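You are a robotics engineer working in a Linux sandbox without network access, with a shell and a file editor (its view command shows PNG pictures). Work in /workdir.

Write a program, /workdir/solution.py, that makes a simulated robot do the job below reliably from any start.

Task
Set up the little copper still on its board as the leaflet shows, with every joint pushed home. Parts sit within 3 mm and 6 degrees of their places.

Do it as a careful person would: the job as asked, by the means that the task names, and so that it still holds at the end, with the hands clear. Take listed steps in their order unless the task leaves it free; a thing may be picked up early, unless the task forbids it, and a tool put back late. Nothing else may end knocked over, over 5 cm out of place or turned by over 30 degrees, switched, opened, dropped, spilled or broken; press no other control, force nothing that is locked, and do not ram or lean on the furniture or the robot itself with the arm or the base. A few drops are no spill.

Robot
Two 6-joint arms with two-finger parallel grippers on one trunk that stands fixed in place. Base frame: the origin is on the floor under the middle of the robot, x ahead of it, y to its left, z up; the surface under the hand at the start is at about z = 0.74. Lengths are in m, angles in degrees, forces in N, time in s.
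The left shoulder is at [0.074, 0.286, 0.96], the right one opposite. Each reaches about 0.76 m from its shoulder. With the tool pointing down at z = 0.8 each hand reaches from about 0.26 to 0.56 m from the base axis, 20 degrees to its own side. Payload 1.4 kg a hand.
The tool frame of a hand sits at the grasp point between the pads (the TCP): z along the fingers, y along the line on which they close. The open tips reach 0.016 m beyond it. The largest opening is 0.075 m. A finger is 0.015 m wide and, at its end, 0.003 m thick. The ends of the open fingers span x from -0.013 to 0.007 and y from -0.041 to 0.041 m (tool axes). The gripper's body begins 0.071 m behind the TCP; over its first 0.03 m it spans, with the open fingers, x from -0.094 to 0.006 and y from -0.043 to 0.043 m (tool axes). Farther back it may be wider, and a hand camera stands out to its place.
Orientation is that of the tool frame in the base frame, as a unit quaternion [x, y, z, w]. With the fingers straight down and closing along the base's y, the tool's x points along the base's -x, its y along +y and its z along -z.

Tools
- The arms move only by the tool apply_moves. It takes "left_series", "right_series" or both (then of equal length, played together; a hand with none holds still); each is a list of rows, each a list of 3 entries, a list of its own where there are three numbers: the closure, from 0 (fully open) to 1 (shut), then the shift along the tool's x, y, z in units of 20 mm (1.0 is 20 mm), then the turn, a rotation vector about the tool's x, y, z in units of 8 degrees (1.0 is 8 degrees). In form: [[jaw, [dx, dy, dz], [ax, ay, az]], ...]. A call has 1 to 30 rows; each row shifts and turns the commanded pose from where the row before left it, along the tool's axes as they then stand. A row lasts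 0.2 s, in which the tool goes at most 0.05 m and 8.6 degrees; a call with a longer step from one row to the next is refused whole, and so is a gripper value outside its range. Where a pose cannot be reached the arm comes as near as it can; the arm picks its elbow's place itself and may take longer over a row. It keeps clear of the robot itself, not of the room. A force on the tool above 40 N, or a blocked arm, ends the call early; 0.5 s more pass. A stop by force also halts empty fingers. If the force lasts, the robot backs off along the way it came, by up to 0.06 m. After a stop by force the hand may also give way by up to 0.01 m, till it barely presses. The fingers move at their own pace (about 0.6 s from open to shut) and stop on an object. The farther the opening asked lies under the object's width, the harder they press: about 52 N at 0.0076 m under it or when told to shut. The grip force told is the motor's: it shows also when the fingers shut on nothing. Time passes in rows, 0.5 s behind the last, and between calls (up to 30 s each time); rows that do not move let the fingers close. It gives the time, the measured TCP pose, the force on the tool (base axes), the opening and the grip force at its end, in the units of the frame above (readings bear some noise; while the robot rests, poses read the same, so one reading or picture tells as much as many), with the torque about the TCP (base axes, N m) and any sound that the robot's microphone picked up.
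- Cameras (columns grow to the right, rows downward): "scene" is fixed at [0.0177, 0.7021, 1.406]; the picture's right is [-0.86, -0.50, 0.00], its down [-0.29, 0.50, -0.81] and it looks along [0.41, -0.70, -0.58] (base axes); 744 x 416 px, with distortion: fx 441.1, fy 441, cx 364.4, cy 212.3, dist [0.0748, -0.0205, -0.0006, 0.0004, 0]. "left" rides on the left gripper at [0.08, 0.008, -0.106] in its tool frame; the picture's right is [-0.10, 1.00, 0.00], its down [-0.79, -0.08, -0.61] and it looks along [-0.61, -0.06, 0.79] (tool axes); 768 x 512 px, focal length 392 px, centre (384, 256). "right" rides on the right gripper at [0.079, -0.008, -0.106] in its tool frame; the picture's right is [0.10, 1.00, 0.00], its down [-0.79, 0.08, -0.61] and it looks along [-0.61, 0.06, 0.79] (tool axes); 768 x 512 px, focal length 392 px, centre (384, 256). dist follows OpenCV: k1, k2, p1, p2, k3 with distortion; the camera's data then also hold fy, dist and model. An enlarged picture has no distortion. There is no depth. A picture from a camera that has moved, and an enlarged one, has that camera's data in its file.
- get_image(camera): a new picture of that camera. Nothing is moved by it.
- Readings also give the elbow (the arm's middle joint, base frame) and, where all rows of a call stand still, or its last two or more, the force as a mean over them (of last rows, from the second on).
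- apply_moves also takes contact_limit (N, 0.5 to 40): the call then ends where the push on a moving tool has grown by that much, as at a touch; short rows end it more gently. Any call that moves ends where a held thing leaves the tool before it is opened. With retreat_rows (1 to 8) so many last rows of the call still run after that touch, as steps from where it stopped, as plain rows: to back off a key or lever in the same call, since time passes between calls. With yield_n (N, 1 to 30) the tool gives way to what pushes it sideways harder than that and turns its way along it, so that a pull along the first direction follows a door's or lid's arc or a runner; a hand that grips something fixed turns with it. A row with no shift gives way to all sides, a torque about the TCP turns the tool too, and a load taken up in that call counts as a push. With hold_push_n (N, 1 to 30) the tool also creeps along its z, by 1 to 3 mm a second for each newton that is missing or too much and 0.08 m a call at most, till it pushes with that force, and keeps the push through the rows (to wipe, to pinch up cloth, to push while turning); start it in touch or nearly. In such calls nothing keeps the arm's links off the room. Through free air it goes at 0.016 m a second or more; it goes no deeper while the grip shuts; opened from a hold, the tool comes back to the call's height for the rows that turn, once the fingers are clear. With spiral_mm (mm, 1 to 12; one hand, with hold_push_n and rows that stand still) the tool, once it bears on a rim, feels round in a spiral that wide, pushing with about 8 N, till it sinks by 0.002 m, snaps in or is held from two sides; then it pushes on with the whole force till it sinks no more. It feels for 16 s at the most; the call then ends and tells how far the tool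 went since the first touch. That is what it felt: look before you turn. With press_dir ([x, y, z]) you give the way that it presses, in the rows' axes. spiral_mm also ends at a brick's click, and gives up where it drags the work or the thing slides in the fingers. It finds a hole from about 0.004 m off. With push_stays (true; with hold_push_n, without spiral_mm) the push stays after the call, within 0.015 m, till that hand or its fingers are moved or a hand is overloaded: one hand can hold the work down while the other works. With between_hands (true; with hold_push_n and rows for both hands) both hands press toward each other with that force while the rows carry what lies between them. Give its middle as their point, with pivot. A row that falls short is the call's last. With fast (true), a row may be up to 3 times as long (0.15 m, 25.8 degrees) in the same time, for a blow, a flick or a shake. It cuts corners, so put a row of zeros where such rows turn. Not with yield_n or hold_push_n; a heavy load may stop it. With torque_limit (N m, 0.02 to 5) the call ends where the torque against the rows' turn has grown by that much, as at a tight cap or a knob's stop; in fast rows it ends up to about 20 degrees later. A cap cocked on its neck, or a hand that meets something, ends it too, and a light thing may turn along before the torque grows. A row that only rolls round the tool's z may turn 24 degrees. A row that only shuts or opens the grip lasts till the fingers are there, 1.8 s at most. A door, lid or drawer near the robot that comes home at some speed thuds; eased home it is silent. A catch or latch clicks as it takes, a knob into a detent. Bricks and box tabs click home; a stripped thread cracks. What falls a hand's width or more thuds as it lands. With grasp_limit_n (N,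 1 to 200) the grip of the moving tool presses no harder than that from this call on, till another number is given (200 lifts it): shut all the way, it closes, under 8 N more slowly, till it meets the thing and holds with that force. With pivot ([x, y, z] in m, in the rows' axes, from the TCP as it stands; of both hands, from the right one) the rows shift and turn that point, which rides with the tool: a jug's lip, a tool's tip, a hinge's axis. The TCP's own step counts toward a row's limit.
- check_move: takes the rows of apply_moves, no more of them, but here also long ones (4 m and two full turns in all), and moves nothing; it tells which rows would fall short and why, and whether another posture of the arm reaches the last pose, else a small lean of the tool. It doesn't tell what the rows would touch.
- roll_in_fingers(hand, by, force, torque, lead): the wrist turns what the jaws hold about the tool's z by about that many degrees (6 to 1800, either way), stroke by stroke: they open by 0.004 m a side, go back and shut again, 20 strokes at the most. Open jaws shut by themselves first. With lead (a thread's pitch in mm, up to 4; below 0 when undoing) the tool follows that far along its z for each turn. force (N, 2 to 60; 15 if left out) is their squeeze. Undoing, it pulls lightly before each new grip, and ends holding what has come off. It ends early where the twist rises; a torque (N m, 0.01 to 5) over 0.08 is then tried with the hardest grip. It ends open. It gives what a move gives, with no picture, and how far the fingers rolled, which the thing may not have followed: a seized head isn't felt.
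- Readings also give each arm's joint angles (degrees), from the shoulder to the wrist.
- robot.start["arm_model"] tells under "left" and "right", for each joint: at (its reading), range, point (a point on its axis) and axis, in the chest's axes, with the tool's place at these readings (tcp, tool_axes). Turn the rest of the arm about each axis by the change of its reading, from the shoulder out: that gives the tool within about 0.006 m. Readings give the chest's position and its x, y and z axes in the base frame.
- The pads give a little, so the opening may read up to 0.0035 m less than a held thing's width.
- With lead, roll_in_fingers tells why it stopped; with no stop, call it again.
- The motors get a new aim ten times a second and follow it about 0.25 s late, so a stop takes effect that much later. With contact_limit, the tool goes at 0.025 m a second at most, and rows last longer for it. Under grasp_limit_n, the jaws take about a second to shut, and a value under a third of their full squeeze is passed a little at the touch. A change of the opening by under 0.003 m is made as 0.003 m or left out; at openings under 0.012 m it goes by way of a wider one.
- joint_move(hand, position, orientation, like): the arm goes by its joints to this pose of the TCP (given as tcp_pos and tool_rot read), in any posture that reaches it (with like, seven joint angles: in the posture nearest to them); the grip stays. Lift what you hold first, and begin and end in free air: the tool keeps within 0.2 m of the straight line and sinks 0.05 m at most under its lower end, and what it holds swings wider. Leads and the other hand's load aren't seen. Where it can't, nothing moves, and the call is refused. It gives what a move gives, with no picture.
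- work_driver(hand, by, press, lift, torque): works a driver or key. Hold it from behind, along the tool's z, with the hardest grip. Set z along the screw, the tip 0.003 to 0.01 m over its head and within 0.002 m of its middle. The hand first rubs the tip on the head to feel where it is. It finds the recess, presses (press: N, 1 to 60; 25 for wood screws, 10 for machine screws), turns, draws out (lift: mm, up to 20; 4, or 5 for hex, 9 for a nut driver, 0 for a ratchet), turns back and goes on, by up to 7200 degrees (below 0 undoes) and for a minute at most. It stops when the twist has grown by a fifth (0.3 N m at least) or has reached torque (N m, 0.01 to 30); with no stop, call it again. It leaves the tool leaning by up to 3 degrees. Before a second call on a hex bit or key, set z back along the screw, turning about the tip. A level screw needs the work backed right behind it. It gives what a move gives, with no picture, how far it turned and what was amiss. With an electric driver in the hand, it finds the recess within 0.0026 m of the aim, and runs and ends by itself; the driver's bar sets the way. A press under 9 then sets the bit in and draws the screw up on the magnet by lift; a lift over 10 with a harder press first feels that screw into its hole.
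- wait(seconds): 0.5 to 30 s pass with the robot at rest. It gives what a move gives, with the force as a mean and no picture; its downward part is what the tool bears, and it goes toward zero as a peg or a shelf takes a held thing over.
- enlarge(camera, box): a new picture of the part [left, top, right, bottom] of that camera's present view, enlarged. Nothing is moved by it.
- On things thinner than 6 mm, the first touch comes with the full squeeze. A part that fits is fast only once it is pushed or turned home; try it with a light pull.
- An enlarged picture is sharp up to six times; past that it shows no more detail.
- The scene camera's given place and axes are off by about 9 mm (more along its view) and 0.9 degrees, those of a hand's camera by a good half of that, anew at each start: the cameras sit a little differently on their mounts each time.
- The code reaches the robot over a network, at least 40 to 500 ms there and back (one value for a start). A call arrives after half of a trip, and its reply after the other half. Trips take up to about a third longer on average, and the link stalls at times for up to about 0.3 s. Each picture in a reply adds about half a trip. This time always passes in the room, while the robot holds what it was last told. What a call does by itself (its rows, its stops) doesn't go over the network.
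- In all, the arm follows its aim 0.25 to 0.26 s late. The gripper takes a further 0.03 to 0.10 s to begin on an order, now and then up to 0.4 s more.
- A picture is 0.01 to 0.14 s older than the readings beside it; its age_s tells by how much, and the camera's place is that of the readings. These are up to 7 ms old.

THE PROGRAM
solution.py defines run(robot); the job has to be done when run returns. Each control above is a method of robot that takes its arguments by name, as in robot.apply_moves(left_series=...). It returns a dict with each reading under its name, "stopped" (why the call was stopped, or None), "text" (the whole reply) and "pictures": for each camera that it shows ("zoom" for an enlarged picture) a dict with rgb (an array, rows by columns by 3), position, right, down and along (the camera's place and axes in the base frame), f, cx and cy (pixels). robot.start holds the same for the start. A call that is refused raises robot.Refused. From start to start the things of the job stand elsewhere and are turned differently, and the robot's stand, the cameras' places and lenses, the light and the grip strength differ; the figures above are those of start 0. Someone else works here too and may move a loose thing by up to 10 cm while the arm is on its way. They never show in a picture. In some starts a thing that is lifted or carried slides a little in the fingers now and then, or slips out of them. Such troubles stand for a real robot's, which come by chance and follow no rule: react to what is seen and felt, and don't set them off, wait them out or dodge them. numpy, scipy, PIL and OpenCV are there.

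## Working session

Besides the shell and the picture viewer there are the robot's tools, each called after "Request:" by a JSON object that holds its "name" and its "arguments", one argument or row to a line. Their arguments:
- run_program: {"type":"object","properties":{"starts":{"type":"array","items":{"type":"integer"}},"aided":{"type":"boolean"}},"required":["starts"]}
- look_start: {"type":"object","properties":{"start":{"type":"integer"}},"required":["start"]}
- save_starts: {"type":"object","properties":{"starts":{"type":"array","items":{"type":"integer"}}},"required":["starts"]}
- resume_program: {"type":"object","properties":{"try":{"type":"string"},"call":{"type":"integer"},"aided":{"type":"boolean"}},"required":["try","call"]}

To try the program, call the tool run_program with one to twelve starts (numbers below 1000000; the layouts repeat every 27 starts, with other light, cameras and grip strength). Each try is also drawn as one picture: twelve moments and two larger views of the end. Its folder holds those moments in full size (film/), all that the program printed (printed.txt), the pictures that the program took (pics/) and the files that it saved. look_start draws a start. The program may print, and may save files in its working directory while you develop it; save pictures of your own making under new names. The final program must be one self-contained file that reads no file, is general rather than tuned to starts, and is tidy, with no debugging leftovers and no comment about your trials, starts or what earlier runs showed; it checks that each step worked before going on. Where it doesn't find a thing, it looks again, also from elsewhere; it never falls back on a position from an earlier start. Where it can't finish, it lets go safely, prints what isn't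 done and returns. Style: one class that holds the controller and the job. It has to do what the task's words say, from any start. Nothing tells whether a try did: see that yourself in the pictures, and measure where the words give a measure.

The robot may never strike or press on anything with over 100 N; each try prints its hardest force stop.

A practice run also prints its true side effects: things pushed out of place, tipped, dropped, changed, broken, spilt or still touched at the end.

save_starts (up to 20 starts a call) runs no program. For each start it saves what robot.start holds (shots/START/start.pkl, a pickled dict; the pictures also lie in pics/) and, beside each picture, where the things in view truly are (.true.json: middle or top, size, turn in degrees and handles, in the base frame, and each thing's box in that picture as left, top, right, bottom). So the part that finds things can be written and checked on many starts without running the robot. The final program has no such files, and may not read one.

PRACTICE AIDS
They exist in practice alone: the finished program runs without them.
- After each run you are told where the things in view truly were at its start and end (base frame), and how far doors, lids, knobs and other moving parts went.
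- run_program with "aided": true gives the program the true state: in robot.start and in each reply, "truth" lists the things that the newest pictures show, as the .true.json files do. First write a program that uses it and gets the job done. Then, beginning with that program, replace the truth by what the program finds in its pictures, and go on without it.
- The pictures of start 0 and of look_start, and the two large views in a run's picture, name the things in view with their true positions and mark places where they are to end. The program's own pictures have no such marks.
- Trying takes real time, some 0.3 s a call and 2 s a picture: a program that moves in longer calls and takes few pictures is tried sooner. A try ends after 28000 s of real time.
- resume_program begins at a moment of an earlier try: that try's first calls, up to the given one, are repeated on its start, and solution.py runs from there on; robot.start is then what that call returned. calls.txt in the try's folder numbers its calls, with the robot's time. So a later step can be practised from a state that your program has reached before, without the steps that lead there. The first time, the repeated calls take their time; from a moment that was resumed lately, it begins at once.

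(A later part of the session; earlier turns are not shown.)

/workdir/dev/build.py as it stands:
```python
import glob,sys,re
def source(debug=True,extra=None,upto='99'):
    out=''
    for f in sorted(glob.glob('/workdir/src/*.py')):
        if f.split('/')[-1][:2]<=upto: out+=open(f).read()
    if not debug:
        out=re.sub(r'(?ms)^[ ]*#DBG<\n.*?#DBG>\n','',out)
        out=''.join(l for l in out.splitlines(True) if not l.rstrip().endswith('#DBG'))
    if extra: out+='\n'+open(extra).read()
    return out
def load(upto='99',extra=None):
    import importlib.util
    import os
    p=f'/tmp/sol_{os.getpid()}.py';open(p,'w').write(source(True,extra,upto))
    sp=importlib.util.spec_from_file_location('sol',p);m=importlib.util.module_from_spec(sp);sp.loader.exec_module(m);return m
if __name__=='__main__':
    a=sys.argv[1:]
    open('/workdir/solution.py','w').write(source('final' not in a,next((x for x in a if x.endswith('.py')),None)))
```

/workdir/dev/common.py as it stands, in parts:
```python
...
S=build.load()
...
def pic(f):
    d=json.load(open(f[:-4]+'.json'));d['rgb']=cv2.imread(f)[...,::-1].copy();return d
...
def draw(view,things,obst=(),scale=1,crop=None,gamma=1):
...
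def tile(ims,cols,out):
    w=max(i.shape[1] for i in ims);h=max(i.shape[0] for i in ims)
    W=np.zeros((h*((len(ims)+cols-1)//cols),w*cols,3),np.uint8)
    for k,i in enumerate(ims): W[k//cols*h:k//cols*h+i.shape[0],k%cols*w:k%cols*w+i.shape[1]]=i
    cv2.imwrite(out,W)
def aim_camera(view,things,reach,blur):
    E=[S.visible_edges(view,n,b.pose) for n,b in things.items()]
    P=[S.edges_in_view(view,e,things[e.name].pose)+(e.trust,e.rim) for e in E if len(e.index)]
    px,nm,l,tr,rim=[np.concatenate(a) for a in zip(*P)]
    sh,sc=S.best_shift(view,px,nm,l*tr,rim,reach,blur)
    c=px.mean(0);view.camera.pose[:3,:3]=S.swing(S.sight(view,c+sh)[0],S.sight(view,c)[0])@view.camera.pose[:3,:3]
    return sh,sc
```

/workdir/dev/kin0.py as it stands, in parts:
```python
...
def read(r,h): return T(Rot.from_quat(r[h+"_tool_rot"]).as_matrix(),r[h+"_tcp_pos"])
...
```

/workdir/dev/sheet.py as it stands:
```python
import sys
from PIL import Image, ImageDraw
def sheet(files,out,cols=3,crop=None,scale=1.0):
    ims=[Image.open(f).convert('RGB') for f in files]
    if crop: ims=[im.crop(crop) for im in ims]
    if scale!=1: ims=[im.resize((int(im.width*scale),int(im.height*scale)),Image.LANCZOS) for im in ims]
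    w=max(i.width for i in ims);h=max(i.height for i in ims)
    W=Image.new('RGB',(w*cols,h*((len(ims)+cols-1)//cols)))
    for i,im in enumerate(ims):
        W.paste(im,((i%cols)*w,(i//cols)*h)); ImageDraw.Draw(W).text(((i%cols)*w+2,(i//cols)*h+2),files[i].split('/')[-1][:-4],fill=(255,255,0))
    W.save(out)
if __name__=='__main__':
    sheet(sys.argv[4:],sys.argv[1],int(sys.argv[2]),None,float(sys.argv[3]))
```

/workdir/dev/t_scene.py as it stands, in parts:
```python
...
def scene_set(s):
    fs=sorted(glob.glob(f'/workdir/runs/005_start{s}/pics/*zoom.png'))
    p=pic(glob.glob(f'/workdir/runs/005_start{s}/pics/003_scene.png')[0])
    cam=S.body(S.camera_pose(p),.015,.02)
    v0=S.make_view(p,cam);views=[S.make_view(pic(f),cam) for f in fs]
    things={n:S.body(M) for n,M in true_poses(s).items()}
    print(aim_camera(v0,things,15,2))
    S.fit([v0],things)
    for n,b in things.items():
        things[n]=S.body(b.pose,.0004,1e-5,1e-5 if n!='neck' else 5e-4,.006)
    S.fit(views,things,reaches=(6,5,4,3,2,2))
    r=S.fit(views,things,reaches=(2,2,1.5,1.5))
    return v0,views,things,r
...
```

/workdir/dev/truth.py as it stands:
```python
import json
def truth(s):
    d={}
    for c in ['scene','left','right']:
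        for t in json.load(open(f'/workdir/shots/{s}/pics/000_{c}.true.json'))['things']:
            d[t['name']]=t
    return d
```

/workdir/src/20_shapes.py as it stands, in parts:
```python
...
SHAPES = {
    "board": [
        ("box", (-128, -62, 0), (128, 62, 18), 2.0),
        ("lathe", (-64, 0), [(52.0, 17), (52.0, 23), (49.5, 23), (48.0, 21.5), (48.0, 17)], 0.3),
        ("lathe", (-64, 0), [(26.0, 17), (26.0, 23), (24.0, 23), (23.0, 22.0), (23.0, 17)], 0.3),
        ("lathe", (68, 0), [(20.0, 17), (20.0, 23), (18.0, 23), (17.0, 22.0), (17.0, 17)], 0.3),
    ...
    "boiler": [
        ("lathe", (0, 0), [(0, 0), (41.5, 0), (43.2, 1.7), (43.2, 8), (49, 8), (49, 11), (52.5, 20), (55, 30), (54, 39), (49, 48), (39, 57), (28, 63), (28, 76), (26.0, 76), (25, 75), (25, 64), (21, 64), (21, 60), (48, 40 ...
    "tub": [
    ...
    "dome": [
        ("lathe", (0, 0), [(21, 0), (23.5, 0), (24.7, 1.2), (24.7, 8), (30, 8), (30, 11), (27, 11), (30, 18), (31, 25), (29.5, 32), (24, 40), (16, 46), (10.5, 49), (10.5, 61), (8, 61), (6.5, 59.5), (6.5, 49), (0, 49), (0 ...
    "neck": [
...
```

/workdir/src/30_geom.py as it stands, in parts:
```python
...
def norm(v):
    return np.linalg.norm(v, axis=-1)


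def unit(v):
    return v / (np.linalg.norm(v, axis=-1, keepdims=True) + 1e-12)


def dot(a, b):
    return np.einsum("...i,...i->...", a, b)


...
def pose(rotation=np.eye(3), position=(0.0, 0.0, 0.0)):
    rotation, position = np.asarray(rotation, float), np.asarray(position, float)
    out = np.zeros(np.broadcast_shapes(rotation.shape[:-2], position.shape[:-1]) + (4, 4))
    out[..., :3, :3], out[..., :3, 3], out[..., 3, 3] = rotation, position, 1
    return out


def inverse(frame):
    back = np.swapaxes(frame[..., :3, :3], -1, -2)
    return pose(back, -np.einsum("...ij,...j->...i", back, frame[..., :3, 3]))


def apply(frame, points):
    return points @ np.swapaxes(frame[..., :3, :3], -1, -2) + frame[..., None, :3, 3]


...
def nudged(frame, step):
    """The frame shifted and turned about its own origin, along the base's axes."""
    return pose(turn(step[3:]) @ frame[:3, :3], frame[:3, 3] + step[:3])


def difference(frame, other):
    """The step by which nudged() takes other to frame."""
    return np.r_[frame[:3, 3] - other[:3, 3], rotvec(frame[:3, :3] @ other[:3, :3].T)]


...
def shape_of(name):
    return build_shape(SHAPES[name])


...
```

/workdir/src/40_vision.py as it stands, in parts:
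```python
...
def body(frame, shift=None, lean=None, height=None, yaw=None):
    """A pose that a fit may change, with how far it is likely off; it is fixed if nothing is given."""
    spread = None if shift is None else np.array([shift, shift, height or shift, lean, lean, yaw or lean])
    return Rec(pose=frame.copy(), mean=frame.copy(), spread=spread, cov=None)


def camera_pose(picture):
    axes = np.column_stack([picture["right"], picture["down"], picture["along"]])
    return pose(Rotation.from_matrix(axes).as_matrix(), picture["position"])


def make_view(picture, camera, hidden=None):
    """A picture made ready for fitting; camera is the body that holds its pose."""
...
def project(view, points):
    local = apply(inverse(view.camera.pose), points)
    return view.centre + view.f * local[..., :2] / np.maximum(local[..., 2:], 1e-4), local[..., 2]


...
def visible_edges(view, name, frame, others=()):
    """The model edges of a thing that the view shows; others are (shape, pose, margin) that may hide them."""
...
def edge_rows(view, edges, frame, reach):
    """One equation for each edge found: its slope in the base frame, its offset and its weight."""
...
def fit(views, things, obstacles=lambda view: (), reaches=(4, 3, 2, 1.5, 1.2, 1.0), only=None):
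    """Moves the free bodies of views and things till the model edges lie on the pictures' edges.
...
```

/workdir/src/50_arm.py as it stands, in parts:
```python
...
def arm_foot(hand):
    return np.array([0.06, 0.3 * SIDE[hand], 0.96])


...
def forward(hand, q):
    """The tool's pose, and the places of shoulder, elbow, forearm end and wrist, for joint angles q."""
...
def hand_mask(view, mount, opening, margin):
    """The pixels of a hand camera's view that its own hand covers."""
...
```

```bash
cd /workdir && cat > dev/t_poses.py <<'EOF'
from common import *
def fit_set(s):
    out,poses=pickle.load(open(f'/workdir/runs/009_start{s}/data.pkl','rb'))
    things={n:S.body(M) for n,M in poses.items()}
    views=[]
    for d in out:
        cam=S.body(S.camera_pose(d['pic']),.012,.06)
        v=S.make_view(d['pic'],cam);v.hidden=S.hand_mask(v,d['mount'],.075,.004);v.d=d
        z=S.make_view(d['zoom'],cam);z.hidden=S.hand_mask(z,d['mount'],.075,.004);z.d=d
        sh,sc=aim_camera(v,things,55,4)
        S.fit([v],things,reaches=(8,6,5,4,3,2))
        r=S.fit([v],things,reaches=(3,2,1.5,1.2))
        r=S.fit([v,z],things,reaches=(4,3,2,1.5))
        L=np.array(list(r.support.values()))
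        v.q=L[:,0]@L[:,1]/L[:,0].sum();v.L=L[:,0].sum();v.z=z;v.sc=sc
        views.append(v)
    return views,things
if __name__=='__main__':
  for s in sys.argv[1:]:
    views,things=fit_set(s)
    res=[]
    for v in views:
        d=v.d;true=v.camera.pose@S.inverse(d['mount'])
        e=S.difference(true,d['tool']);sd=np.sqrt(np.diag(v.camera.cov))
        Rt=d['tool'][:3,:3]
        print(d['hand'][0],d['name'][:6].ljust(6),'q%.2f'%v.q,np.round(d['q']).astype(int)[[0,1,3,4,5,6]],'dp',(e[:3]*1000).round(1),'dr',(e[3:]/S.DEG).round(1),'tool:',(Rt.T@e[3:]/S.DEG).round(1),'sd %.1f'%(sd[:3].max()*1000))
        res.append(dict(hand=d['hand'],tool=d['tool'],q=d['q'],mount=d['mount'],cam=v.camera.pose,cov=v.camera.cov,qual=v.q))
    pickle.dump(res,open(f'/workdir/dev/poses{s}.pkl','wb'))
EOF
time python3 dev/t_poses.py 9
```

```text
l board  q0.62 [ 19  33  76  55  76 -56] dp [-1.1  4.6 -1.2] dr [ 0.  -1.2  0.4] tool: [-1.2 -0.2  0. ] sd 0.3
l burner q0.70 [-22   0  97  74  76 -56] dp [-3.7  4.4 -2.5] dr [-0.  -1.4  0.4] tool: [-0.8 -1.2 -0.1] sd 0.3
l furnac q0.76 [ 32  10 106  60  84 -39] dp [-3.2  3.5 -3.6] dr [-0.3 -1.4  0.4] tool: [-1.2 -0.7 -0.2] sd 0.2
l boiler q0.54 [ 13  14  96  53 124  53] dp [ -9.3 -11.2  -0.4] dr [ 0.  -1.3  0.2] tool: [ 0.6 -0.9 -0.8] sd 8.0
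l sieve  q0.49 [-14  15  93  65 101  65] dp [-0.2  0.6  1.9] dr [-1.9 -0.8 -0.1] tool: [ 1.1  1.7 -0.2] sd 0.7
l dome   q0.56 [ 17  -5 111  58 102  16] dp [-5.1 -1.2 -3.2] dr [-0.3 -1.2  0. ] tool: [ 0.3 -1.1 -0.3] sd 0.3
l board  q0.69 [ 26  14  90  70  80 -60] dp [-2.9  2.4 -2.2] dr [-0.2 -1.6  0.2] tool: [-1.6 -0.3  0.1] sd 0.3
l board  q0.65 [ 40  24  91  44 104  56] dp [-6.7 -0.7 -6.2] dr [-0.1 -1.8 -0.2] tool: [ 0.8 -1.7  0.2] sd 0.2
l burner q0.60 [  4  36  69  81  93 -19] dp [-2.8  2.1 -2.1] dr [-0.3 -1.5  0.2] tool: [-0.3 -1.4 -0.3] sd 0.2
l furnac q0.74 [ 29 -11 128  58  82 -54] dp [-2.7  3.3 -3.6] dr [-0.3 -1.5  0.5] tool: [-1.6 -0.5 -0.3] sd 0.3
l boiler q0.52 [-38  27  91  49  46 -52] dp [-10.6   0.1  -2.5] dr [ 0.1 -1.9  1.3] tool: [-1.2 -1.9  0. ] sd 0.4
l sieve  q0.57 [ 22  -9 128  58 125  95] dp [-3.3 -4.6 -0.6] dr [-0.8 -0.8 -0.3] tool: [ 0.9  0.6 -0.4] sd 0.7
l dome   q0.59 [-29   3 106  56  74 -52] dp [-4.   4.  -2.1] dr [-0.1 -1.3  0.3] tool: [-0.6 -1.2 -0.2] sd 0.3
l board  q0.59 [ 19  -5 137   6  72 -24] dp [-4.6  2.7 -1.2] dr [ 0.1 -1.1  0.3] tool: [-0.9 -0.7  0.4] sd 0.2
l board  q0.53 [ 28   4 125  13  81 -10] dp [-5.6  3.6 -2.5] dr [-0.  -1.3  0.1] tool: [-0.7 -1.   0.5] sd 0.3
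l burner q0.70 [  3  12 100  58  83 -58] dp [-2.6  3.4 -0.4] dr [ 0.  -1.3  0.2] tool: [-1.2 -0.6 -0.1] sd 0.3
l furnac q0.75 [ 40  -6 107  76  89 -46] dp [-3.9  1.5 -3.9] dr [-0.4 -1.4  0.2] tool: [-1.4 -0.5 -0.1] sd 0.3
l boiler q0.55 [-19   6 103  44  99  15] dp [-11.5  -3.8   1.6] dr [-0.2 -1.5 -0.1] tool: [ 1.  -1.1 -0.5] sd 9.4
l sieve  q0.54 [-15  -3 113  55  97  40] dp [-3.2  0.3  2.4] dr [-1.3 -0.8 -0.3] tool: [ 1.4  0.7 -0.1] sd 0.9
l dome   q0.53 [-36  13  97  60  70 -53] dp [-5.  2. -3.] dr [ 0.  -1.5  0.5] tool: [-0.6 -1.5 -0.1] sd 0.3
l board  q0.65 [ 36  36  66  73  85 -36] dp [-2.9  4.8 -2. ] dr [-0.3 -1.1  0.1] tool: [-1.  -0.6  0. ] sd 0.6
l board  q0.71 [ 47  30  76  65 102  68] dp [-5.6 -2.1 -6.4] dr [ 0.1 -1.1  0.1] tool: [ 0.3 -1.1 -0.1] sd 0.2
r board  q0.62 [ 45  25  76  63 110  31] dp [-10.9   9.7   0.4] dr [ 2.  -4.5 -2.4] tool: [ 0.2 -4.4  3.3] sd 0.3
r cup    q0.50 [-46  33  76  58  75 -33] dp [-4.9 -8.2 -0. ] dr [-1.5 -0.9 -2.1] tool: [ 2.  -1.3  1.4] sd 0.8
r stand  q0.77 [-19   5 120  44 127  83] dp [-1.6 -1.9  4.5] dr [-1.2 -5.1 -1.5] tool: [-3.2 -0.2  4.4] sd 0.4
r tub    q0.70 [ 16   0 116  34  96  -7] dp [-5.8  0.   4.6] dr [ 1.2 -3.7 -2.4] tool: [ 1.5 -3.4  2.5] sd 0.4
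r worm   q0.59 [-21  12  88  62  77 -57] dp [-7.7 -8.2  3.6] dr [-1.2 -2.9 -2.5] tool: [ 3.4 -1.2  1.6] sd 0.5
r neck   q0.68 [-12  12 106  70  84  45] dp [-3.  -1.2 -2.5] dr [-2.1 -3.4 -2.3] tool: [-2.1 -3.6  2.1] sd 0.5
r thermo q0.55 [-32  22  96  56  85 -30] dp [-6.9 -6.3 -0.5] dr [-2.1 -2.7 -2.5] tool: [ 2.3 -2.8  2.1] sd 0.3
r board  q0.61 [ 46  44  44  80 104  36] dp [-10.   11.3  -1. ] dr [ 1.8 -4.2 -2.3] tool: [-0.3 -4.3  2.8] sd 0.3
r board  q0.58 [ 36   0 125  15  94  -8] dp [-9.3  2.4  6.6] dr [ 2.1 -2.8 -2.7] tool: [ 2.2 -3.1  2.3] sd 0.2
r cup    q0.30 [-12 -10 115  47 107  50] dp [2.2 8.5 8.7] dr [-2.3 -2.5 -1.8] tool: [-0.4 -3.5  1.7] sd 1.3
r stand  q0.77 [-47  30  84  69  91  -6] dp [-6.3 -6.3 -2.9] dr [-2.7 -1.8 -2.1] tool: [ 0.8 -3.1  2.2] sd 0.3
r tub    q0.44 [ 24   1 117  30 112  27] dp [-14.8   1.2   0.6] dr [ 1.6 -6.2 -0.3] tool: [-1.8 -5.8  2.1] sd 1.3
r worm   q0.63 [-7 34 74 63 95 40] dp [-1.6 -1.   1.5] dr [-1.1 -3.5 -2.6] tool: [-1.4 -3.3  2.8] sd 0.4
r neck   q0.62 [-14  -8 122  61  95  68] dp [-2.2 -2.2 -1.7] dr [-1.6 -4.3 -2. ] tool: [-3.8 -2.3  2.3] sd 0.6
r thermo q0.60 [-19  26  88  69  91   4] dp [-3.7 -3.5 -1.7] dr [-2.1 -3.2 -2.1] tool: [ 0.6 -3.7  2.2] sd 0.3
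r board  q0.70 [ 24   2 106  41  73 -47] dp [-5.6  0.5  7.2] dr [ 0.4 -2.6 -2.4] tool: [ 3.4 -0.7  0.9] sd 0.3
r board  q0.60 [ 14 -15 134  22  63 -36] dp [-7.  -3.3  6.5] dr [ 0.4 -2.3 -2.5] tool: [ 3.1 -1.4  0.5] sd 0.2
r cup    q0.48 [-33  21  78  69  84 -42] dp [-9.4 -7.6  0.9] dr [-1.8 -2.7 -2.7] tool: [ 2.8 -2.2  2.2] sd 0.7
r stand  q0.78 [-33 -16 128  57 107  78] dp [-2.1 -6.2  3.2] dr [-1.6 -3.7 -1.9] tool: [-3.2 -0.5  3. ] sd 0.5
r tub    q0.72 [ 7 30 80 53 87 -2] dp [-4.2  1.4  4.6] dr [-0.4 -3.  -2.7] tool: [ 1.6 -3.   2.2] sd 0.3
r worm   q0.54 [-15   1 112  50  80 -16] dp [-5.5 -4.4  1.3] dr [-1.1 -3.1 -2.6] tool: [ 2.  -3.2  1.8] sd 0.4
r neck   q0.60 [-22   6 110  62  87 -43] dp [-5.8 -7.4 -1.2] dr [-1.8 -3.  -2.3] tool: [ 2.9 -2.2  2.1] sd 0.2
real	0m17.129s
user	0m16.163s
sys	0m1.236s
```

```bash
cd /workdir && python3 dev/t_poses.py 5 > /tmp/p5.txt; python3 dev/t_poses.py 15 > /tmp/p15.txt; cat > dev/t_arm.py <<'EOF'
from common import *
from scipy.optimize import least_squares
def feats(q,hand):
    # gravity lever proxies
    M,J=S.forward(hand,q)
    return M,J
def model(p,r,mode):
    hand=r['hand'];q=np.radians(np.array(r['q'])[[0,1,3,4,5,6]])
    M0,J=S.forward(hand,q)
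    dq=p[:6].copy()
    k=12
    if 'g' in mode:
        # torque of point masses about each axis
        eps=1e-5;tau=np.zeros(6)
        def H(q):
            M,J=S.forward(hand,q)
            return .9*(J[0,2]+J[1,2])/2+.9*(J[1,2]+J[2,2])/2+.4*J[3,2]+.9*(M@[.02,0,-.09,1])[2]
        for i in range(6):
            e=np.zeros(6);e[i]=eps;tau[i]=-(H(q+e)-H(q-e))/2/eps*9.81
        dq[1:]+=p[k:k+5]*tau[1:];k+=5
    if 's' in mode:
        dq+=p[k:k+6]*r['dir'];k+=6
    M,_=S.forward(hand,q+dq)
    M=M@S.inverse(M0)@r['tool']
    if 'b' in mode:
        M=S.nudged(S.pose(position=S.arm_foot(hand)),p[k:k+6])@S.pose(position=-S.arm_foot(hand))@M;k+=6
    return M@S.nudged(r['mount'],p[6:12])
for s in (9,5,15):
    R=pickle.load(open(f'/workdir/dev/poses{s}.pkl','rb'))
    for hand in ('left','right'):
        D=[r for r in R if r['hand']==hand]
        for a,b in zip([None]+D,D):
            b['dir']=np.zeros(6) if a is None else np.sign(np.array(b['q'])-a['q'])[[0,1,3,4,5,6]]
        D=[r for r in D[1:] if r['qual']>.5 and np.sqrt(np.diag(r['cov']))[:3].max()<.001]
        for mode in ('','g','s','gs','gb','gsb'):
            n=12+5*('g' in mode)+6*('s' in mode)+6*('b' in mode)
            def res(p):
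                return np.concatenate([S.difference(r['cam'],model(p,r,mode))*[1000,1000,1000,300,300,300] for r in D]+[p*10])
            o=least_squares(res,np.zeros(n),loss='soft_l1')
            e=o.fun[:6*len(D)].reshape(-1,6)*[1,1,1,.191,.191,.191]
            p=o.x
            print(s,hand[0],len(D),mode.ljust(3),'rms',np.sqrt((e**2).mean(0)).round(2),'dq',(p[:6]/S.DEG).round(1),'mt',(p[6:9]*1000).round(1),(p[9:12]/S.DEG).round(1),(p[12:]/S.DEG).round(2) if mode=='gs' else '')
EOF
time python3 dev/t_arm.py
```

```text
9 l 18     rms [2.32 2.51 3.56 0.65 0.41 0.35] dq [ 0.1 -1.   2.  -2.   0.   0.3] mt [ 4.2  0.  -1.9] [-0.4 -0.2  0.1] 
9 l 18 g   rms [2.31 2.61 3.16 0.6  0.49 0.33] dq [ 0.1 -1.5  3.6 -1.8 -0.2  0.1] mt [ 3.8 -0.4 -1.4] [-0.5 -0.5 -0.1] 
9 l 18 s   rms [2.12 2.43 3.38 0.57 0.41 0.32] dq [ 0.  -1.   2.1 -2.1 -0.2  0.2] mt [ 3.7 -0.2 -2.3] [-0.5 -0.2  0. ] 
9 l 18 gs  rms [2.11 2.45 2.98 0.55 0.48 0.31] dq [ 0.  -1.7  2.9 -2.  -0.2  0.3] mt [ 3.5 -0.  -1.9] [-0.5 -0.3  0.1] [ 0.13 -0.17  0.07 -0.76  0.24  0.21 -0.06  0.01 -0.01  0.19 -0.02]
9 l 18 gb  rms [1.86 1.62 2.3  0.23 0.34 0.36] dq [-0.1  0.6  1.2 -2.2 -0.5  0.1] mt [ 3.4 -0.3  0.4] [-0.3  0.2  0.1] 
9 l 18 gsb rms [1.9  1.68 2.24 0.23 0.34 0.34] dq [-0.1  0.4  1.1 -2.2 -0.5  0.4] mt [3.4 0.2 0.4] [-0.3  0.3  0.3] 
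9 r 18     rms [4.23 5.97 5.45 0.59 0.4  0.23] dq [-0.3 -3.3  4.7 -5.1  1.2  0.7] mt [ 2.1  2.1 -4.3] [-0.3  0.3  1.3] 
9 r 18 g   rms [4.18 5.9  2.52 0.41 0.68 0.23] dq [-0.4 -5.5  8.1 -3.8  0.8  0.5] mt [ 3.8  2.7 -0.3] [0.1 0.6 1.3] 
9 r 18 s   rms [4.3  5.26 3.8  0.54 0.5  0.29] dq [-0.1 -3.7  4.1 -4.   1.1  0.6] mt [1.8 2.4 0.1] [-0.2  0.1  1.4] 
9 r 18 gs  rms [3.87 5.3  2.56 0.4  0.67 0.29] dq [-0.3 -5.2  7.1 -3.6  0.8  0.4] mt [3.3 3.4 0.9] [0.1 0.5 1.4] [ 0.26 -0.81  1.79  1.2   3.76  0.26  0.26  0.05 -0.02 -0.11  0.12]
9 r 18 gb  rms [1.3  0.8  1.63 0.16 0.26 0.22] dq [ 0.4  0.1  1.8 -4.6  1.5  1. ] mt [3.8 2.7 0.3] [0.2 0.7 1.8] 
9 r 18 gsb rms [1.29 0.74 1.53 0.15 0.27 0.21] dq [ 0.4  0.1  2.  -4.3  1.4  0.9] mt [3.8 3.3 1. ] [0.2 0.6 2. ] 
5 l 16     rms [1.05 0.76 1.33 0.25 0.26 0.16] dq [ 1.   0.4  0.1 -0.   2.8  0.4] mt [ 5.  -4.6 -4.1] [-0.3 -0.5  1. ] 
5 l 16 g   rms [1.04 0.74 1.28 0.24 0.26 0.16] dq [ 1.   0.3 -1.1 -0.1  2.9  0.5] mt [ 5.2 -4.5 -4.1] [-0.2 -0.3  1. ] 
5 l 16 s   rms [0.97 0.8  1.25 0.23 0.27 0.12] dq [ 0.9  0.4  0.3 -0.3  2.8  0.4] mt [ 4.5 -4.9 -4.9] [-0.3 -0.4  1. ] 
5 l 16 gs  rms [1.01 0.74 1.22 0.22 0.26 0.11] dq [ 0.9  0.2  0.6 -0.4  2.8  0.5] mt [ 4.4 -4.4 -5.3] [-0.2 -0.3  1.1] [ 0.03 -0.03 -0.19  0.42  2.38  0.07 -0.2  -0.16 -0.03  0.02  0.06]
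5 l 16 gb  rms [0.94 0.78 1.25 0.16 0.18 0.15] dq [ 0.5  0.3 -0.7  0.3  2.7  0.1] mt [ 5.7 -5.5 -5.8] [-0.2 -0.1  0.6] 
5 l 16 gsb rms [0.85 0.77 1.19 0.17 0.16 0.11] dq [0.5 0.1 0.5 0.  2.7 0.1] mt [ 5.1 -5.8 -6.6] [-0.2 -0.1  0.5] 
5 r 18     rms [1.53 1.49 1.57 0.53 0.33 0.17] dq [ 0.5  0.3  0.2 -0.1  0.9 -1.2] mt [ 0.4  0.1 -1.4] [-0.1  0.5 -0.4] 
5 r 18 g   rms [1.38 1.47 1.63 0.46 0.37 0.17] dq [ 0.5  0.1 -0.1  0.1  0.8 -0.6] mt [ 0.9 -1.2 -1.1] [-0.1  0.8 -1. ] 
5 r 18 s   rms [1.42 1.54 1.63 0.5  0.34 0.17] dq [ 0.5  0.3  0.2 -0.2  0.9 -1.2] mt [ 0.2 -0.  -1.6] [-0.1  0.5 -0.4] 
5 r 18 gs  rms [1.33 1.5  1.51 0.47 0.37 0.17] dq [ 0.5 -0.1 -0.3  0.   0.9 -0.7] mt [ 0.7 -1.  -1.3] [-0.1  0.8 -0.9] [ 0.06  0.09  0.51  0.78 -0.14  0.05 -0.08 -0.01  0.07 -0.04 -0.01]
5 r 18 gb  rms [1.22 1.41 1.07 0.25 0.24 0.17] dq [ 0.2  1.1  0.1  0.9  0.9 -0.6] mt [-0.1 -1.7 -3.5] [-0.2  0.7 -1.1] 
5 r 18 gsb rms [1.24 1.44 1.07 0.25 0.22 0.16] dq [ 0.2  1.2  0.4  0.9  0.9 -0.7] mt [-0.2 -1.5 -3.4] [-0.1  0.7 -1. ] 
15 l 16     rms [1.55 2.39 1.47 0.27 0.26 0.2 ] dq [ 0.3  1.2 -1.3  1.5  0.4 -0.9] mt [ 3.2 -0.3 -0.3] [ 0.6  0.1 -0.2] 
15 l 16 g   rms [1.17 2.5  0.97 0.3  0.2  0.19] dq [ 0.3  1.9 -1.8  1.3  0.4 -0.9] mt [ 3.4 -0.1 -1. ] [ 0.7  0.2 -0.3] 
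15 l 16 s   rms [1.38 2.46 1.32 0.28 0.23 0.19] dq [ 0.3  1.2 -1.2  1.4  0.4 -0.8] mt [ 3.2  0.1 -0.9] [ 0.7  0.1 -0.2] 
15 l 16 gs  rms [1.19 2.42 0.93 0.3  0.2  0.2 ] dq [ 0.3  1.9 -1.4  1.3  0.4 -0.9] mt [ 3.3 -0.1 -1.2] [ 0.7  0.2 -0.3] [-0.12  0.05  0.01  0.14 -3.46 -0.02 -0.01 -0.05  0.02 -0.02 -0.02]
15 l 16 gb  rms [1.37 1.56 0.93 0.21 0.18 0.18] dq [ 0.2  1.2  0.7  1.4  0.4 -0.7] mt [ 3.8  0.  -0.8] [ 0.6  0.2 -0.1] 
15 l 16 gsb rms [1.38 1.48 0.93 0.21 0.19 0.14] dq [ 0.2  0.8  1.8  1.3  0.4 -0.6] mt [ 3.7  0.2 -0.7] [0.6 0.1 0. ] 
15 r 20     rms [2.08 3.86 3.4  0.5  0.44 0.25] dq [ 1.3 -1.7  3.3 -4.2  1.5  0.2] mt [ 2.9  3.3 -9.5] [ 0.6 -0.1 -0.1] 
15 r 20 g   rms [1.91 3.84 1.73 0.38 0.59 0.22] dq [ 1.5 -3.8  5.4 -3.6  1.7  0.7] mt [ 2.1  2.2 -7.2] [ 0.3 -0.1 -0.4] 
15 r 20 s   rms [2.   3.74 2.83 0.4  0.48 0.25] dq [ 1.3 -1.9  3.3 -4.2  1.6  0.6] mt [ 2.4  2.8 -9. ] [ 0.4  0.1 -0.6] 
15 r 20 gs  rms [2.1  3.71 1.72 0.35 0.53 0.24] dq [ 1.4 -3.8  5.3 -3.8  1.6  0.6] mt [ 2.1  2.6 -7.5] [ 0.4  0.  -0.4] [ 0.28 -0.54  0.85 -0.92  0.89  0.16  0.02  0.03  0.11  0.19 -0.03]
15 r 20 gb  rms [1.41 1.17 1.45 0.11 0.34 0.22] dq [ 0.3  0.8  0.7 -4.3  0.8  0.1] mt [ 0.5  2.3 -4.8] [ 0.4  0.4 -0.6] 
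15 r 20 gsb rms [1.34 1.15 1.45 0.11 0.34 0.21] dq [ 0.3  0.9  0.6 -4.3  0.8  0.1] mt [ 0.5  2.4 -4.7] [ 0.4  0.4 -0.6] 
real	1m46.813s
user	1m46.331s
sys	0m0.050s
```

```bash
cd /workdir/runs/007_start9/pics && python3 /workdir/dev/sheet.py /workdir/pics/tmp.png 3 0.72 062_zoom.png 066_zoom.png 107_zoom.png 111_zoom.png 214_zoom.png 217_zoom.png 194_zoom.png 197_zoom.png 085_zoom.png
```

```text
(no output)
```

View /workdir/pics/tmp.png

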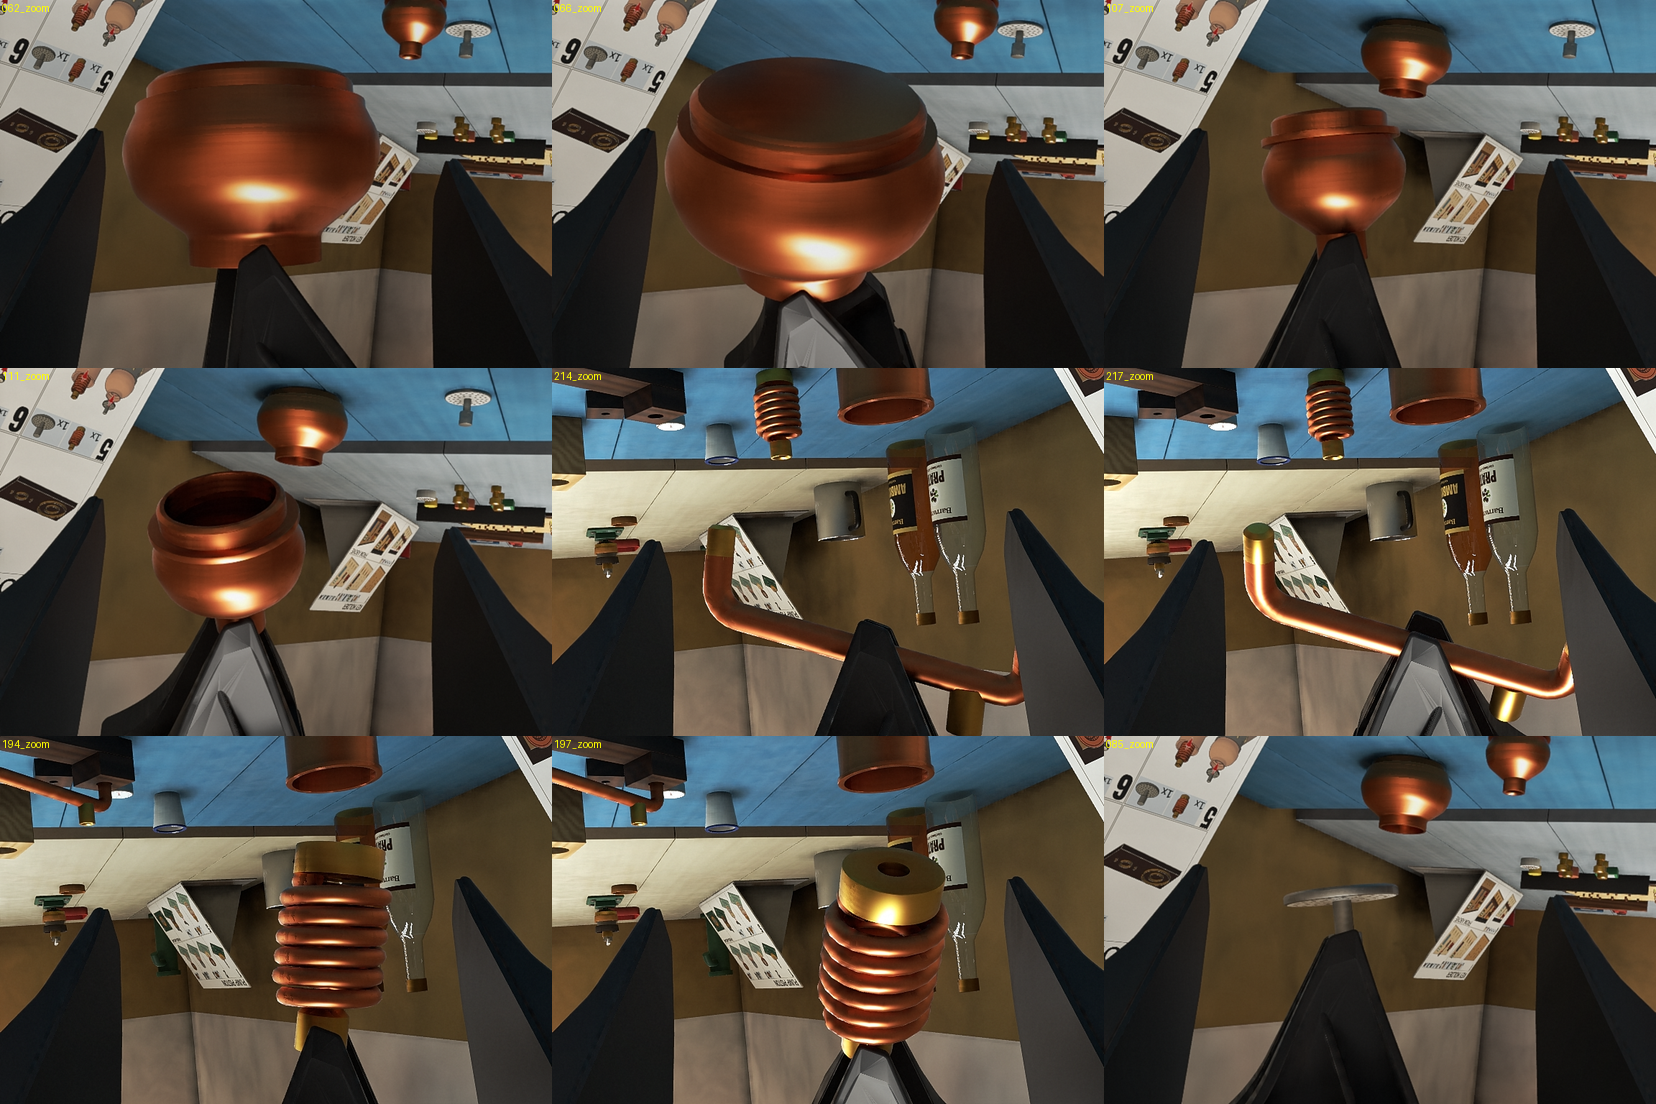

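```bash
cd /workdir && cat > dev/refine.py <<'EOF'
"""Shape refinement: sets of (views, things) -> normal equations on the corners of SHAPES."""
from common import *
import copy,os
def params(name):
    out=[]
    for i,p in enumerate(S.SHAPES[name]):
        if p[0]=='box': out+=[(name,i,'b',k,a) for k in (1,2) for a in range(3)]
        elif p[0]=='tube': out+=[(name,i,'t',k,a) for k in range(len(p[1])) for a in range(2)]+[(name,i,'R',0,0)]
        elif p[0] in('lathe','hole','coil'): out+=[(name,i,'l',k,a) for k in range(len(p[2])) for a in range(2)]+[(name,i,'c',0,0)]
        elif p[0]=='hull': out+=[]
    return out
def get(key):
    n,i,t,k,a=key;p=S.SHAPES[n][i]
    return {'b':lambda:p[k][a],'t':lambda:p[1][k][a],'R':lambda:p[2],'l':lambda:p[2][k][a],'c':lambda:p[1][0]}[t]()
def put(key,v):
    n,i,t,k,a=key;p=list(S.SHAPES[n][i]);v=round(float(v),2)
    def st(tup): tup=list(tup);tup[a]=v;return tuple(tup)
    if t=='b': p[k]=st(p[k])
    if t=='t': p[1]=list(p[1]);p[1][k]=st(p[1][k])
    if t=='R': p[2]=v
    if t=='l': p[2]=list(p[2]);p[2][k]=st(p[2][k])
    if t=='c': p[1]=(v,p[1][1])
    S.SHAPES[n][i]=tuple(p)
def seg(P,line,closed):
    A=np.array(line,float);B=np.roll(A,-1,0)
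    if not closed: A,B=A[:-1],B[:-1]
    t=np.clip(S.dot(P[:,None]-A,B-A)/(S.dot(B-A,B-A)+1e-9),0,1);d=S.norm(P[:,None]-A-t[...,None]*(B-A))
    k=d.argmin(1);r=np.arange(len(P));return k,t[r,k],d[r,k]
def motion(name,pts):
    """d(point)/d(param), mm per mm"""
    keys=params(name);ix={k:j for j,k in enumerate(keys)};P=pts/S.MM;N=len(P);r=np.arange(N)
    D=[];Ms=[]
    for i,p in enumerate(S.SHAPES[name]):
        M=np.zeros((N,3,len(keys)))
        if p[0]=='box':
            lo,hi=np.array(p[1],float),np.array(p[2],float);q=np.maximum(lo-P,P-hi)
            d=np.sqrt(np.sort(q,1)[:,1]**2+np.sort(q,1)[:,2]**2)-.4*p[3]
            for a in range(3):
                for k,c in((1,lo),(2,hi)): M[:,a,ix[name,i,'b',k,a]]=abs(P[:,a]-c[a])<p[3]+.3
        elif p[0]=='tube':
            L=np.array([(x,0,z) for x,z in p[1]],float);k,t,d=seg(P,L,False)
            c=L[k]+t[:,None]*(L[k+1]-L[k]);M[:,:,ix[name,i,'R',0,0]]=S.unit(P-c);d=abs(d-p[2])
            for a,ax in((0,0),(1,2)):
                M[r,ax,ix[name,i,'t',0,a]+2*k]+=1-t;M[r,ax,ix[name,i,'t',0,a]+2*k+2]+=t
        elif p[0]=='hull': d=np.full(N,99.)
        else:
            o=np.c_[P[:,:2]-p[1],np.zeros(N)];k,t,d=seg(np.c_[S.norm(o),P[:,2]],p[2],True);o=S.unit(o);n=len(p[2]);j0=ix[name,i,'l',0,0]
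            for kk,w in((k,1-t),((k+1)%n,t)):
                M[r,:,j0+2*kk]+=o*w[:,None];M[r,2,j0+2*kk+1]+=w
            M[:,0,ix[name,i,'c',0,0]]=1
        D.append(d);Ms.append(M)
    return np.array(Ms)[np.argmin(D,0),r]
def equations(views,things,names,reach,obst=lambda v:()):
    keys=[k for n in names for k in params(n)];off={n:keys.index(params(n)[0]) for n in names}
    free=[b for b in {id(b):b for b in [v.camera for v in views]+list(things.values())}.values() if b.spread is not None]
    slot={id(b):len(keys)+6*i for i,b in enumerate(free)};n=len(keys)+6*len(free)
    H=np.zeros((n,n));g=np.zeros(n)
    for b in free:
        s=slice(slot[id(b)],slot[id(b)]+6);H[s,s]+=np.diag(b.spread**-2.);g[s]+=b.spread**-2.*S.difference(b.mean,b.pose)
    for v in views:
        ex=list(obst(v))
        for name,t in things.items():
            e=S.visible_edges(v,name,t.pose,[(S.shape_of(m),c.pose,2e-4) for m,c in things.items() if m!=name]+ex)
            if len(e.index)<4: continue
            row=S.edge_rows(v,e,t.pose,reach);cols=[];J=[]
            if name in names:
                M=motion(name,e.points);J.append(np.einsum('na,nak->nk',row.slope@t.pose[:3,:3],M)*S.MM);cols+=list(off[name]+np.arange(M.shape[2]))
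            for b,sg in((t,1),(v.camera,-1)):
                if id(b) in slot: J.append(sg*np.c_[row.slope,np.cross(row.world-b.pose[:3,3],row.slope)]);cols+=list(slot[id(b)]+np.arange(6))
            if not J: continue
            J=np.hstack(J);w=row.weight/(1+(row.offset/np.maximum(.7*reach,1.3*row.noise))**2)**2
            H[np.ix_(cols,cols)]+=J.T@(J*w[:,None]);g[cols]+=J.T@(w*row.offset)
    k=len(keys);X=np.linalg.solve(H[k:,k:],np.c_[H[k:,:k],g[k:]])
    return keys,H[:k,:k]-H[:k,k:]@X[:,:k],g[:k]-H[:k,k:]@X[:,k]
def solve(keys,H,g,home,fixed,sd=1.5):
    cur=np.array([get(k) for k in keys]);h=np.array([home[k] for k in keys]);H=H*.3;g=g*.3
    w=np.array([1e6 if fixed(k,home[k]) else 1/sd**2 for k in keys]);H=H+np.diag(w);g=g+w*(h-cur)
    # keep level and upright sides as they were drawn
    for j,k in enumerate(keys):
        if k[2] in 'lt':
            n=len(S.SHAPES[k[0]][k[1]][2 if k[2]=='l' else 1]);k2=k[:3]+((k[3]+1)%n,k[4]);j2=keys.index(k2)
            L=np.hypot(*[home[k[:4]+(a,)]-home[k2[:4]+(a,)] for a in (0,1)])
            ww=1e3 if abs(h[j]-h[j2])<1e-6 else 1/(.25*L)**2
            a=np.zeros(len(keys));a[j]=1;a[j2]=-1;H+=ww*np.outer(a,a);g+=ww*a*(a@(h-cur))
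    st=np.linalg.solve(H,g);sdv=np.sqrt(np.diag(np.linalg.inv(H)))
    for k,v in zip(keys,cur+st*1.3): put(k,v if not fixed(k,home[k]) else home[k])
    S.shape_of.cache_clear();return st,sdv
def show(n):
    f=lambda v:('%.1f'%v).rstrip('0').rstrip('.').replace('-0','-0') 
    def s(o):
        if isinstance(o,str): return '"%s"'%o
        if isinstance(o,tuple): return '('+', '.join(map(s,o))+')'
        if isinstance(o,list): return '['+', '.join(map(s,o))+']'
        return f(o)
    return '    "%s": [\n'%n+',\n'.join('        '+s(p) for p in S.SHAPES[n])+'],'
def hand_set(s,state):
    out,poses=pickle.load(open(f'/workdir/runs/009_start{s}/data.pkl','rb'))
    R=pickle.load(open(f'/workdir/dev/poses{s}.pkl','rb'))
    st=state.setdefault(('h',s),dict(things={n:S.body(M,.0005,1e-5,1e-5 if n!='neck' else 5e-4,.008) for n,M in poses.items()},cams=[S.body(r['cam'],.01,.03) for r in R]))
    views=[]
    for d,cam,r in zip(out,st['cams'],R):
        if r['qual']<.45: continue
        for p in('pic','zoom'):
            v=S.make_view(d[p],cam);v.hidden=S.hand_mask(v,d['mount'],.075,.005);v.name=d['name'];v.zoom=p=='zoom';views.append(v)
    return views,st['things']
def scene_set(s,state):
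    import t_scene
    if ('s',s) not in state:
        v0,views,things,r=t_scene.scene_set(s);state['s',s]=dict(things=things,cam=v0.camera)
    st=state['s',s]
    return [S.make_view(pic(f),st['cam']) for f in sorted(glob.glob(f'/workdir/runs/005_start{s}/pics/*zoom.png'))],st['things']
EOF
cat > dev/r1.py <<'EOF'
from refine import *
state=pickle.load(open('/tmp/rstate.pkl','rb')) if os.path.exists('/tmp/rstate.pkl') else {}
names=['board','burner','cup','furnace','stand','boiler','tub','sieve','worm','dome','neck','thermometer','pipe holder','block']
home={k:get(k) for n in names for k in params(n)}
def fixed(k,v):
    if v==0: return True
    if k[0]=='board' and k[2]=='l' and k[4]==1 and v==17: return True
    return False
for reach in map(float,sys.argv[1:]):
    H=0;g=0
    for fn,s in [(hand_set,9),(hand_set,5),(hand_set,15),(scene_set,0),(scene_set,5),(scene_set,11),(scene_set,16)]:
        views,things=fn(s,state)
        r=S.fit(views,things,reaches=(reach,))
        keys,h,gg=equations(views,things,names,reach);H=H+h;g=g+gg
        del views
    st,sd=solve(keys,H,g,home,fixed);print(reach,abs(st).max(),flush=True)
    pickle.dump(state,open('/tmp/rstate.pkl','wb'))
    open('/tmp/shapes.txt','w').write('\n'.join(show(n) for n in names)+'\n')
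print(open('/tmp/shapes.txt').read())
EOF
python3 - <<'EOF'
import re
p='/workdir/src/20_shapes.py';s=open(p).read()
s=s.replace("(49, 8), (49, 11), (52.5, 20), (55, 30), (54, 39), (49, 48), (39, 57), (28, 63), (28, 76)","(49, 8), (49, 12), (52, 18), (54.2, 24), (55, 30), (54, 36), (51.5, 42), (47.5, 48), (42, 53.5), (35, 58.5), (28, 63), (28, 76)")
s=s.replace("(27, 11), (30, 18), (31, 25), (29.5, 32), (24, 40), (16, 46), (10.5, 49)","(27, 11), (29.3, 15.5), (30.7, 20), (31, 24), (30, 28.5), (27.5, 33), (23.5, 37.5), (19, 41.5), (14.5, 45), (10.5, 49)")
open(p,'w').write(s)
EOF
time python3 dev/r1.py 8 8 6 6 4 4 3 3 2 2
```

```text
(array([ 0., -3.]), np.float64(0.49359576061745414))
(array([ 0., -3.]), np.float64(0.8921102203325141))
(array([-9., -2.]), np.float64(0.6306289703636152))
(array([ 5., -3.]), np.float64(0.8512671172928711))
8.0 2.8166044056342727
8.0 5.113633150220103
6.0 9.922980041230854
6.0 4.216776600921018
4.0 2.3279586551338363
4.0 0.9315226876630819
3.0 0.8601283446150179
3.0 0.35733400566344053
2.0 0.7176693464432006
2.0 0.5101787871004715
    "board": [
        ("box", (-127.1, -61.6, 0), (128.3, 61.7, 17.2), 2),
        ("lathe", (-64.5, 0), [(52.1, 17), (52.1, 24.4), (48.8, 24.4), (47.8, 21.8), (47.8, 17)], 0.3),
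        ("lathe", (-65.7, 0), [(24.6, 17), (24.6, 21.8), (23.9, 21.8), (23.6, 20.7), (23.6, 17)], 0.3),
        ("lathe", (65.9, 0), [(18, 17), (18, 21.9), (17.4, 21.9), (17.3, 20.9), (17.3, 17)], 0.3),
        ("lathe", (27.7, 0), [(0, 17), (4, 17), (4, 24), (3.9, 25.8), (0, 25.8)], 0.3),
        ("lathe", (103.8, 0), [(0, 17), (4, 17), (4, 24.1), (3.9, 25.8), (0, 25.9)], 0.3)],
    "burner": [
        ("lathe", (0, 0), [(0, 0), (20.8, 0), (21.9, 1), (21.9, 18.6), (17, 22.8), (7, 22.7), (7, 28.6), (2.9, 28.6), (2.9, 34.7), (0, 34.7)], 0.3)],
    "cup": [
        ("lathe", (0, 0), [(0, 0), (14.9, 0), (16, 1.7), (16, 7.5), (18.8, 36.2), (18.6, 36.7), (18.6, 39.1), (18.5, 39.1), (18.5, 37.3), (13.1, 4.3), (0, 4.3)], 0.3)],
    "furnace": [
        ("lathe", (0, 0), [(44, 0), (45.8, 0), (46.7, 0.2), (46.7, 51.3), (50.9, 51.3), (50.9, 51.8), (45.8, 51.8), (44, 50.1)], 0.5)],
    "stand": [
        ("box", (-46, -28.9, 52.2), (46, 28.9, 63.7), 0.7),
        ("box", (-45.9, -28.8, 0), (-30, 28.9, 54), 0.7),
        ("box", (30, -28.8, 0), (45.9, 28.9, 54), 0.7),
        ("hole", (0, 0), [(20.7, 52.6), (22.2, 52.6), (22.2, 63.5), (20.7, 63.5)], 0.2)],
    "boiler": [
        ("lathe", (0, 0), [(0, 0), (40.4, 0), (42.5, 1.5), (42.5, 3), (44.1, 3), (44.1, 8.4), (49.7, 17.9), (52.6, 24.7), (53.3, 30.4), (52.2, 36.2), (50, 43.3), (47.1, 48.4), (41.7, 53.1), (34.8, 58.2), (28, 62.6), (28, 75.3), (27.8, 75.3), (27.4, 74), (27.4, 60.1), (20.1, 60.1), (20.1, 59.9), (49.1, 41.6), (39.7, 4), (0, 4)], 0.4)],
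    "tub": [
        ("lathe", (0, 0), [(0, 0), (18.5, 0), (20, 0.9), (20, 1.6), (36.5, 1.6), (36.5, 76.1), (39, 76.1), (39, 76.5), (33.8, 76.6), (33.8, 11.4), (0, 11.4)], 0.4)],
    "sieve": [
        ("lathe", (0, 0), [(0, 0), (21.6, 0), (24.1, 3), (24.1, 3.5), (4, 3.5), (4, 17.6), (7, 17.6), (7, 31.4), (0, 31.4)], 0.4)],
    "worm": [
        ("lathe", (0, 0), [(0, 0), (17.8, 0), (17.8, 15.2), (0, 15.2)], 0.4),
        ("coil", (0, 0), [(15.2, 18.1), (22.1, 18.1), (22.1, 62.9), (15.2, 62.9)], 3.5),
        ("lathe", (0, 0), [(0, 67), (10.5, 67), (10.5, 82), (8.4, 82.1), (6.5, 80.2), (6.5, 70.3), (0, 70.3)], 0.4)],
    "dome": [
        ("lathe", (0, 0), [(20.7, 0), (23.1, 0), (24.2, 1.2), (24.2, 7.9), (28.7, 7.9), (28.7, 9.1), (26, 9.1), (29, 10.5), (29.2, 18), (29.9, 23.2), (29, 28.3), (27.3, 33.6), (24.7, 37.4), (19.6, 41.6), (15, 45.3), (10.4, 48.7), (10.4, 60.6), (8.5, 60.6), (7.2, 58.7), (7.2, 48), (0, 48), (0, 44.3), (20.7, 30)], 0.4)],
    "neck": [
        ("lathe", (-65.4, 0), [(0, 21), (6.1, 21), (7.3, 22), (7.3, 32.9), (0, 32.9)], 0.3),
        ("lathe", (64.7, 0), [(0, 0), (6.2, 0), (7.3, 1), (7.3, 12), (0, 12)], 0.3),
        ("tube", [(-65.6, 33), (-65.6, 43), (-64.5, 49.3), (-60.2, 53.9), (-53.2, 54), (56, 37.3), (61.5, 33.4), (64.1, 28), (64.6, 21.9), (64.6, 12)], 5.9),
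        ("lathe", (-43.5, 0), [(0, 53), (6.9, 53), (6.9, 72.6), (4.9, 72.6), (3.5, 71.3), (3.5, 59.7), (0, 59.7)], 0.3)],
    "thermometer": [
        ("lathe", (0, 0), [(0, 0), (2.4, 0), (3.2, 0.8), (3.2, 12.8), (14.8, 12.8), (14.8, 23.6), (0, 23.6)], 0.4)],
    "pipe holder": [
        ("box", (-84.1, -22.1, 0), (83.9, 22, 17.8), 0.7),
        ("box", (-84.2, -22, 17.9), (-46.2, 21.9, 38.7), 0.7)],
    "block": [
        ("box", (-17.9, -17.9, 0), (18.1, 18.1, 17.7), 0.7),
        ("hole", (0, 0), [(4, 4.2), (5.5, 4.2), (5.5, 17.7), (4, 17.7)], 0.2)],

real	3m9.435s
user	4m47.570s
sys	0m1.270s
```

```bash
cd /workdir && cat > dev/r_show.py <<'EOF'
from refine import *
state=pickle.load(open('/tmp/rstate.pkl','rb'))
want=sys.argv[2].split(',');over=int(sys.argv[1]);ranks=[int(x) for x in sys.argv[3].split(',')];px=int(sys.argv[4])
C={n:[] for n in want}
for s in (9,5,15):
    out,poses=pickle.load(open(f'/workdir/runs/009_start{s}/data.pkl','rb'));st=state['h',s]
    for d,cam in zip(out,st['cams']):
        if d['name'] in want:
            e=cam.pose[:3,3]-st['things'][d['name']].pose[:3,3]
            C[d['name']].append((np.degrees(np.arcsin(S.unit(e)[2])),d['zoom'],cam,st['things'],s))
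ims=[]
for n in want:
    L=sorted(C[n],key=lambda c:c[0])
    for k in ranks:
        el,z,cam,things,s=L[k];v=S.make_view(z,cam)
        p,_=S.project(v,S.apply(things[n].pose,S.shape_of(n).skin));c=(p.min(0)+p.max(0))/2;r=np.ptp(p,axis=0).max()*.55
        sc=px/(2*r)
        im=draw(v,{n:things[n]} if over else {},scale=sc,gamma=.6)
        im=cv2.getRectSubPix(im,(px,px),tuple(map(float,c*sc)))[::-1,::-1].copy()
        cv2.putText(im,f'{n} s{s} el{el:.0f}',(3,14),0,.5,(0,255,255));ims.append(im)
tile(ims,int(sys.argv[5]),'/workdir/pics/tmp.png')
EOF
python3 dev/r_show.py 0 cup,tub,furnace,burner,thermometer,sieve 0,-1 430 4
```

```text
(no output)
```

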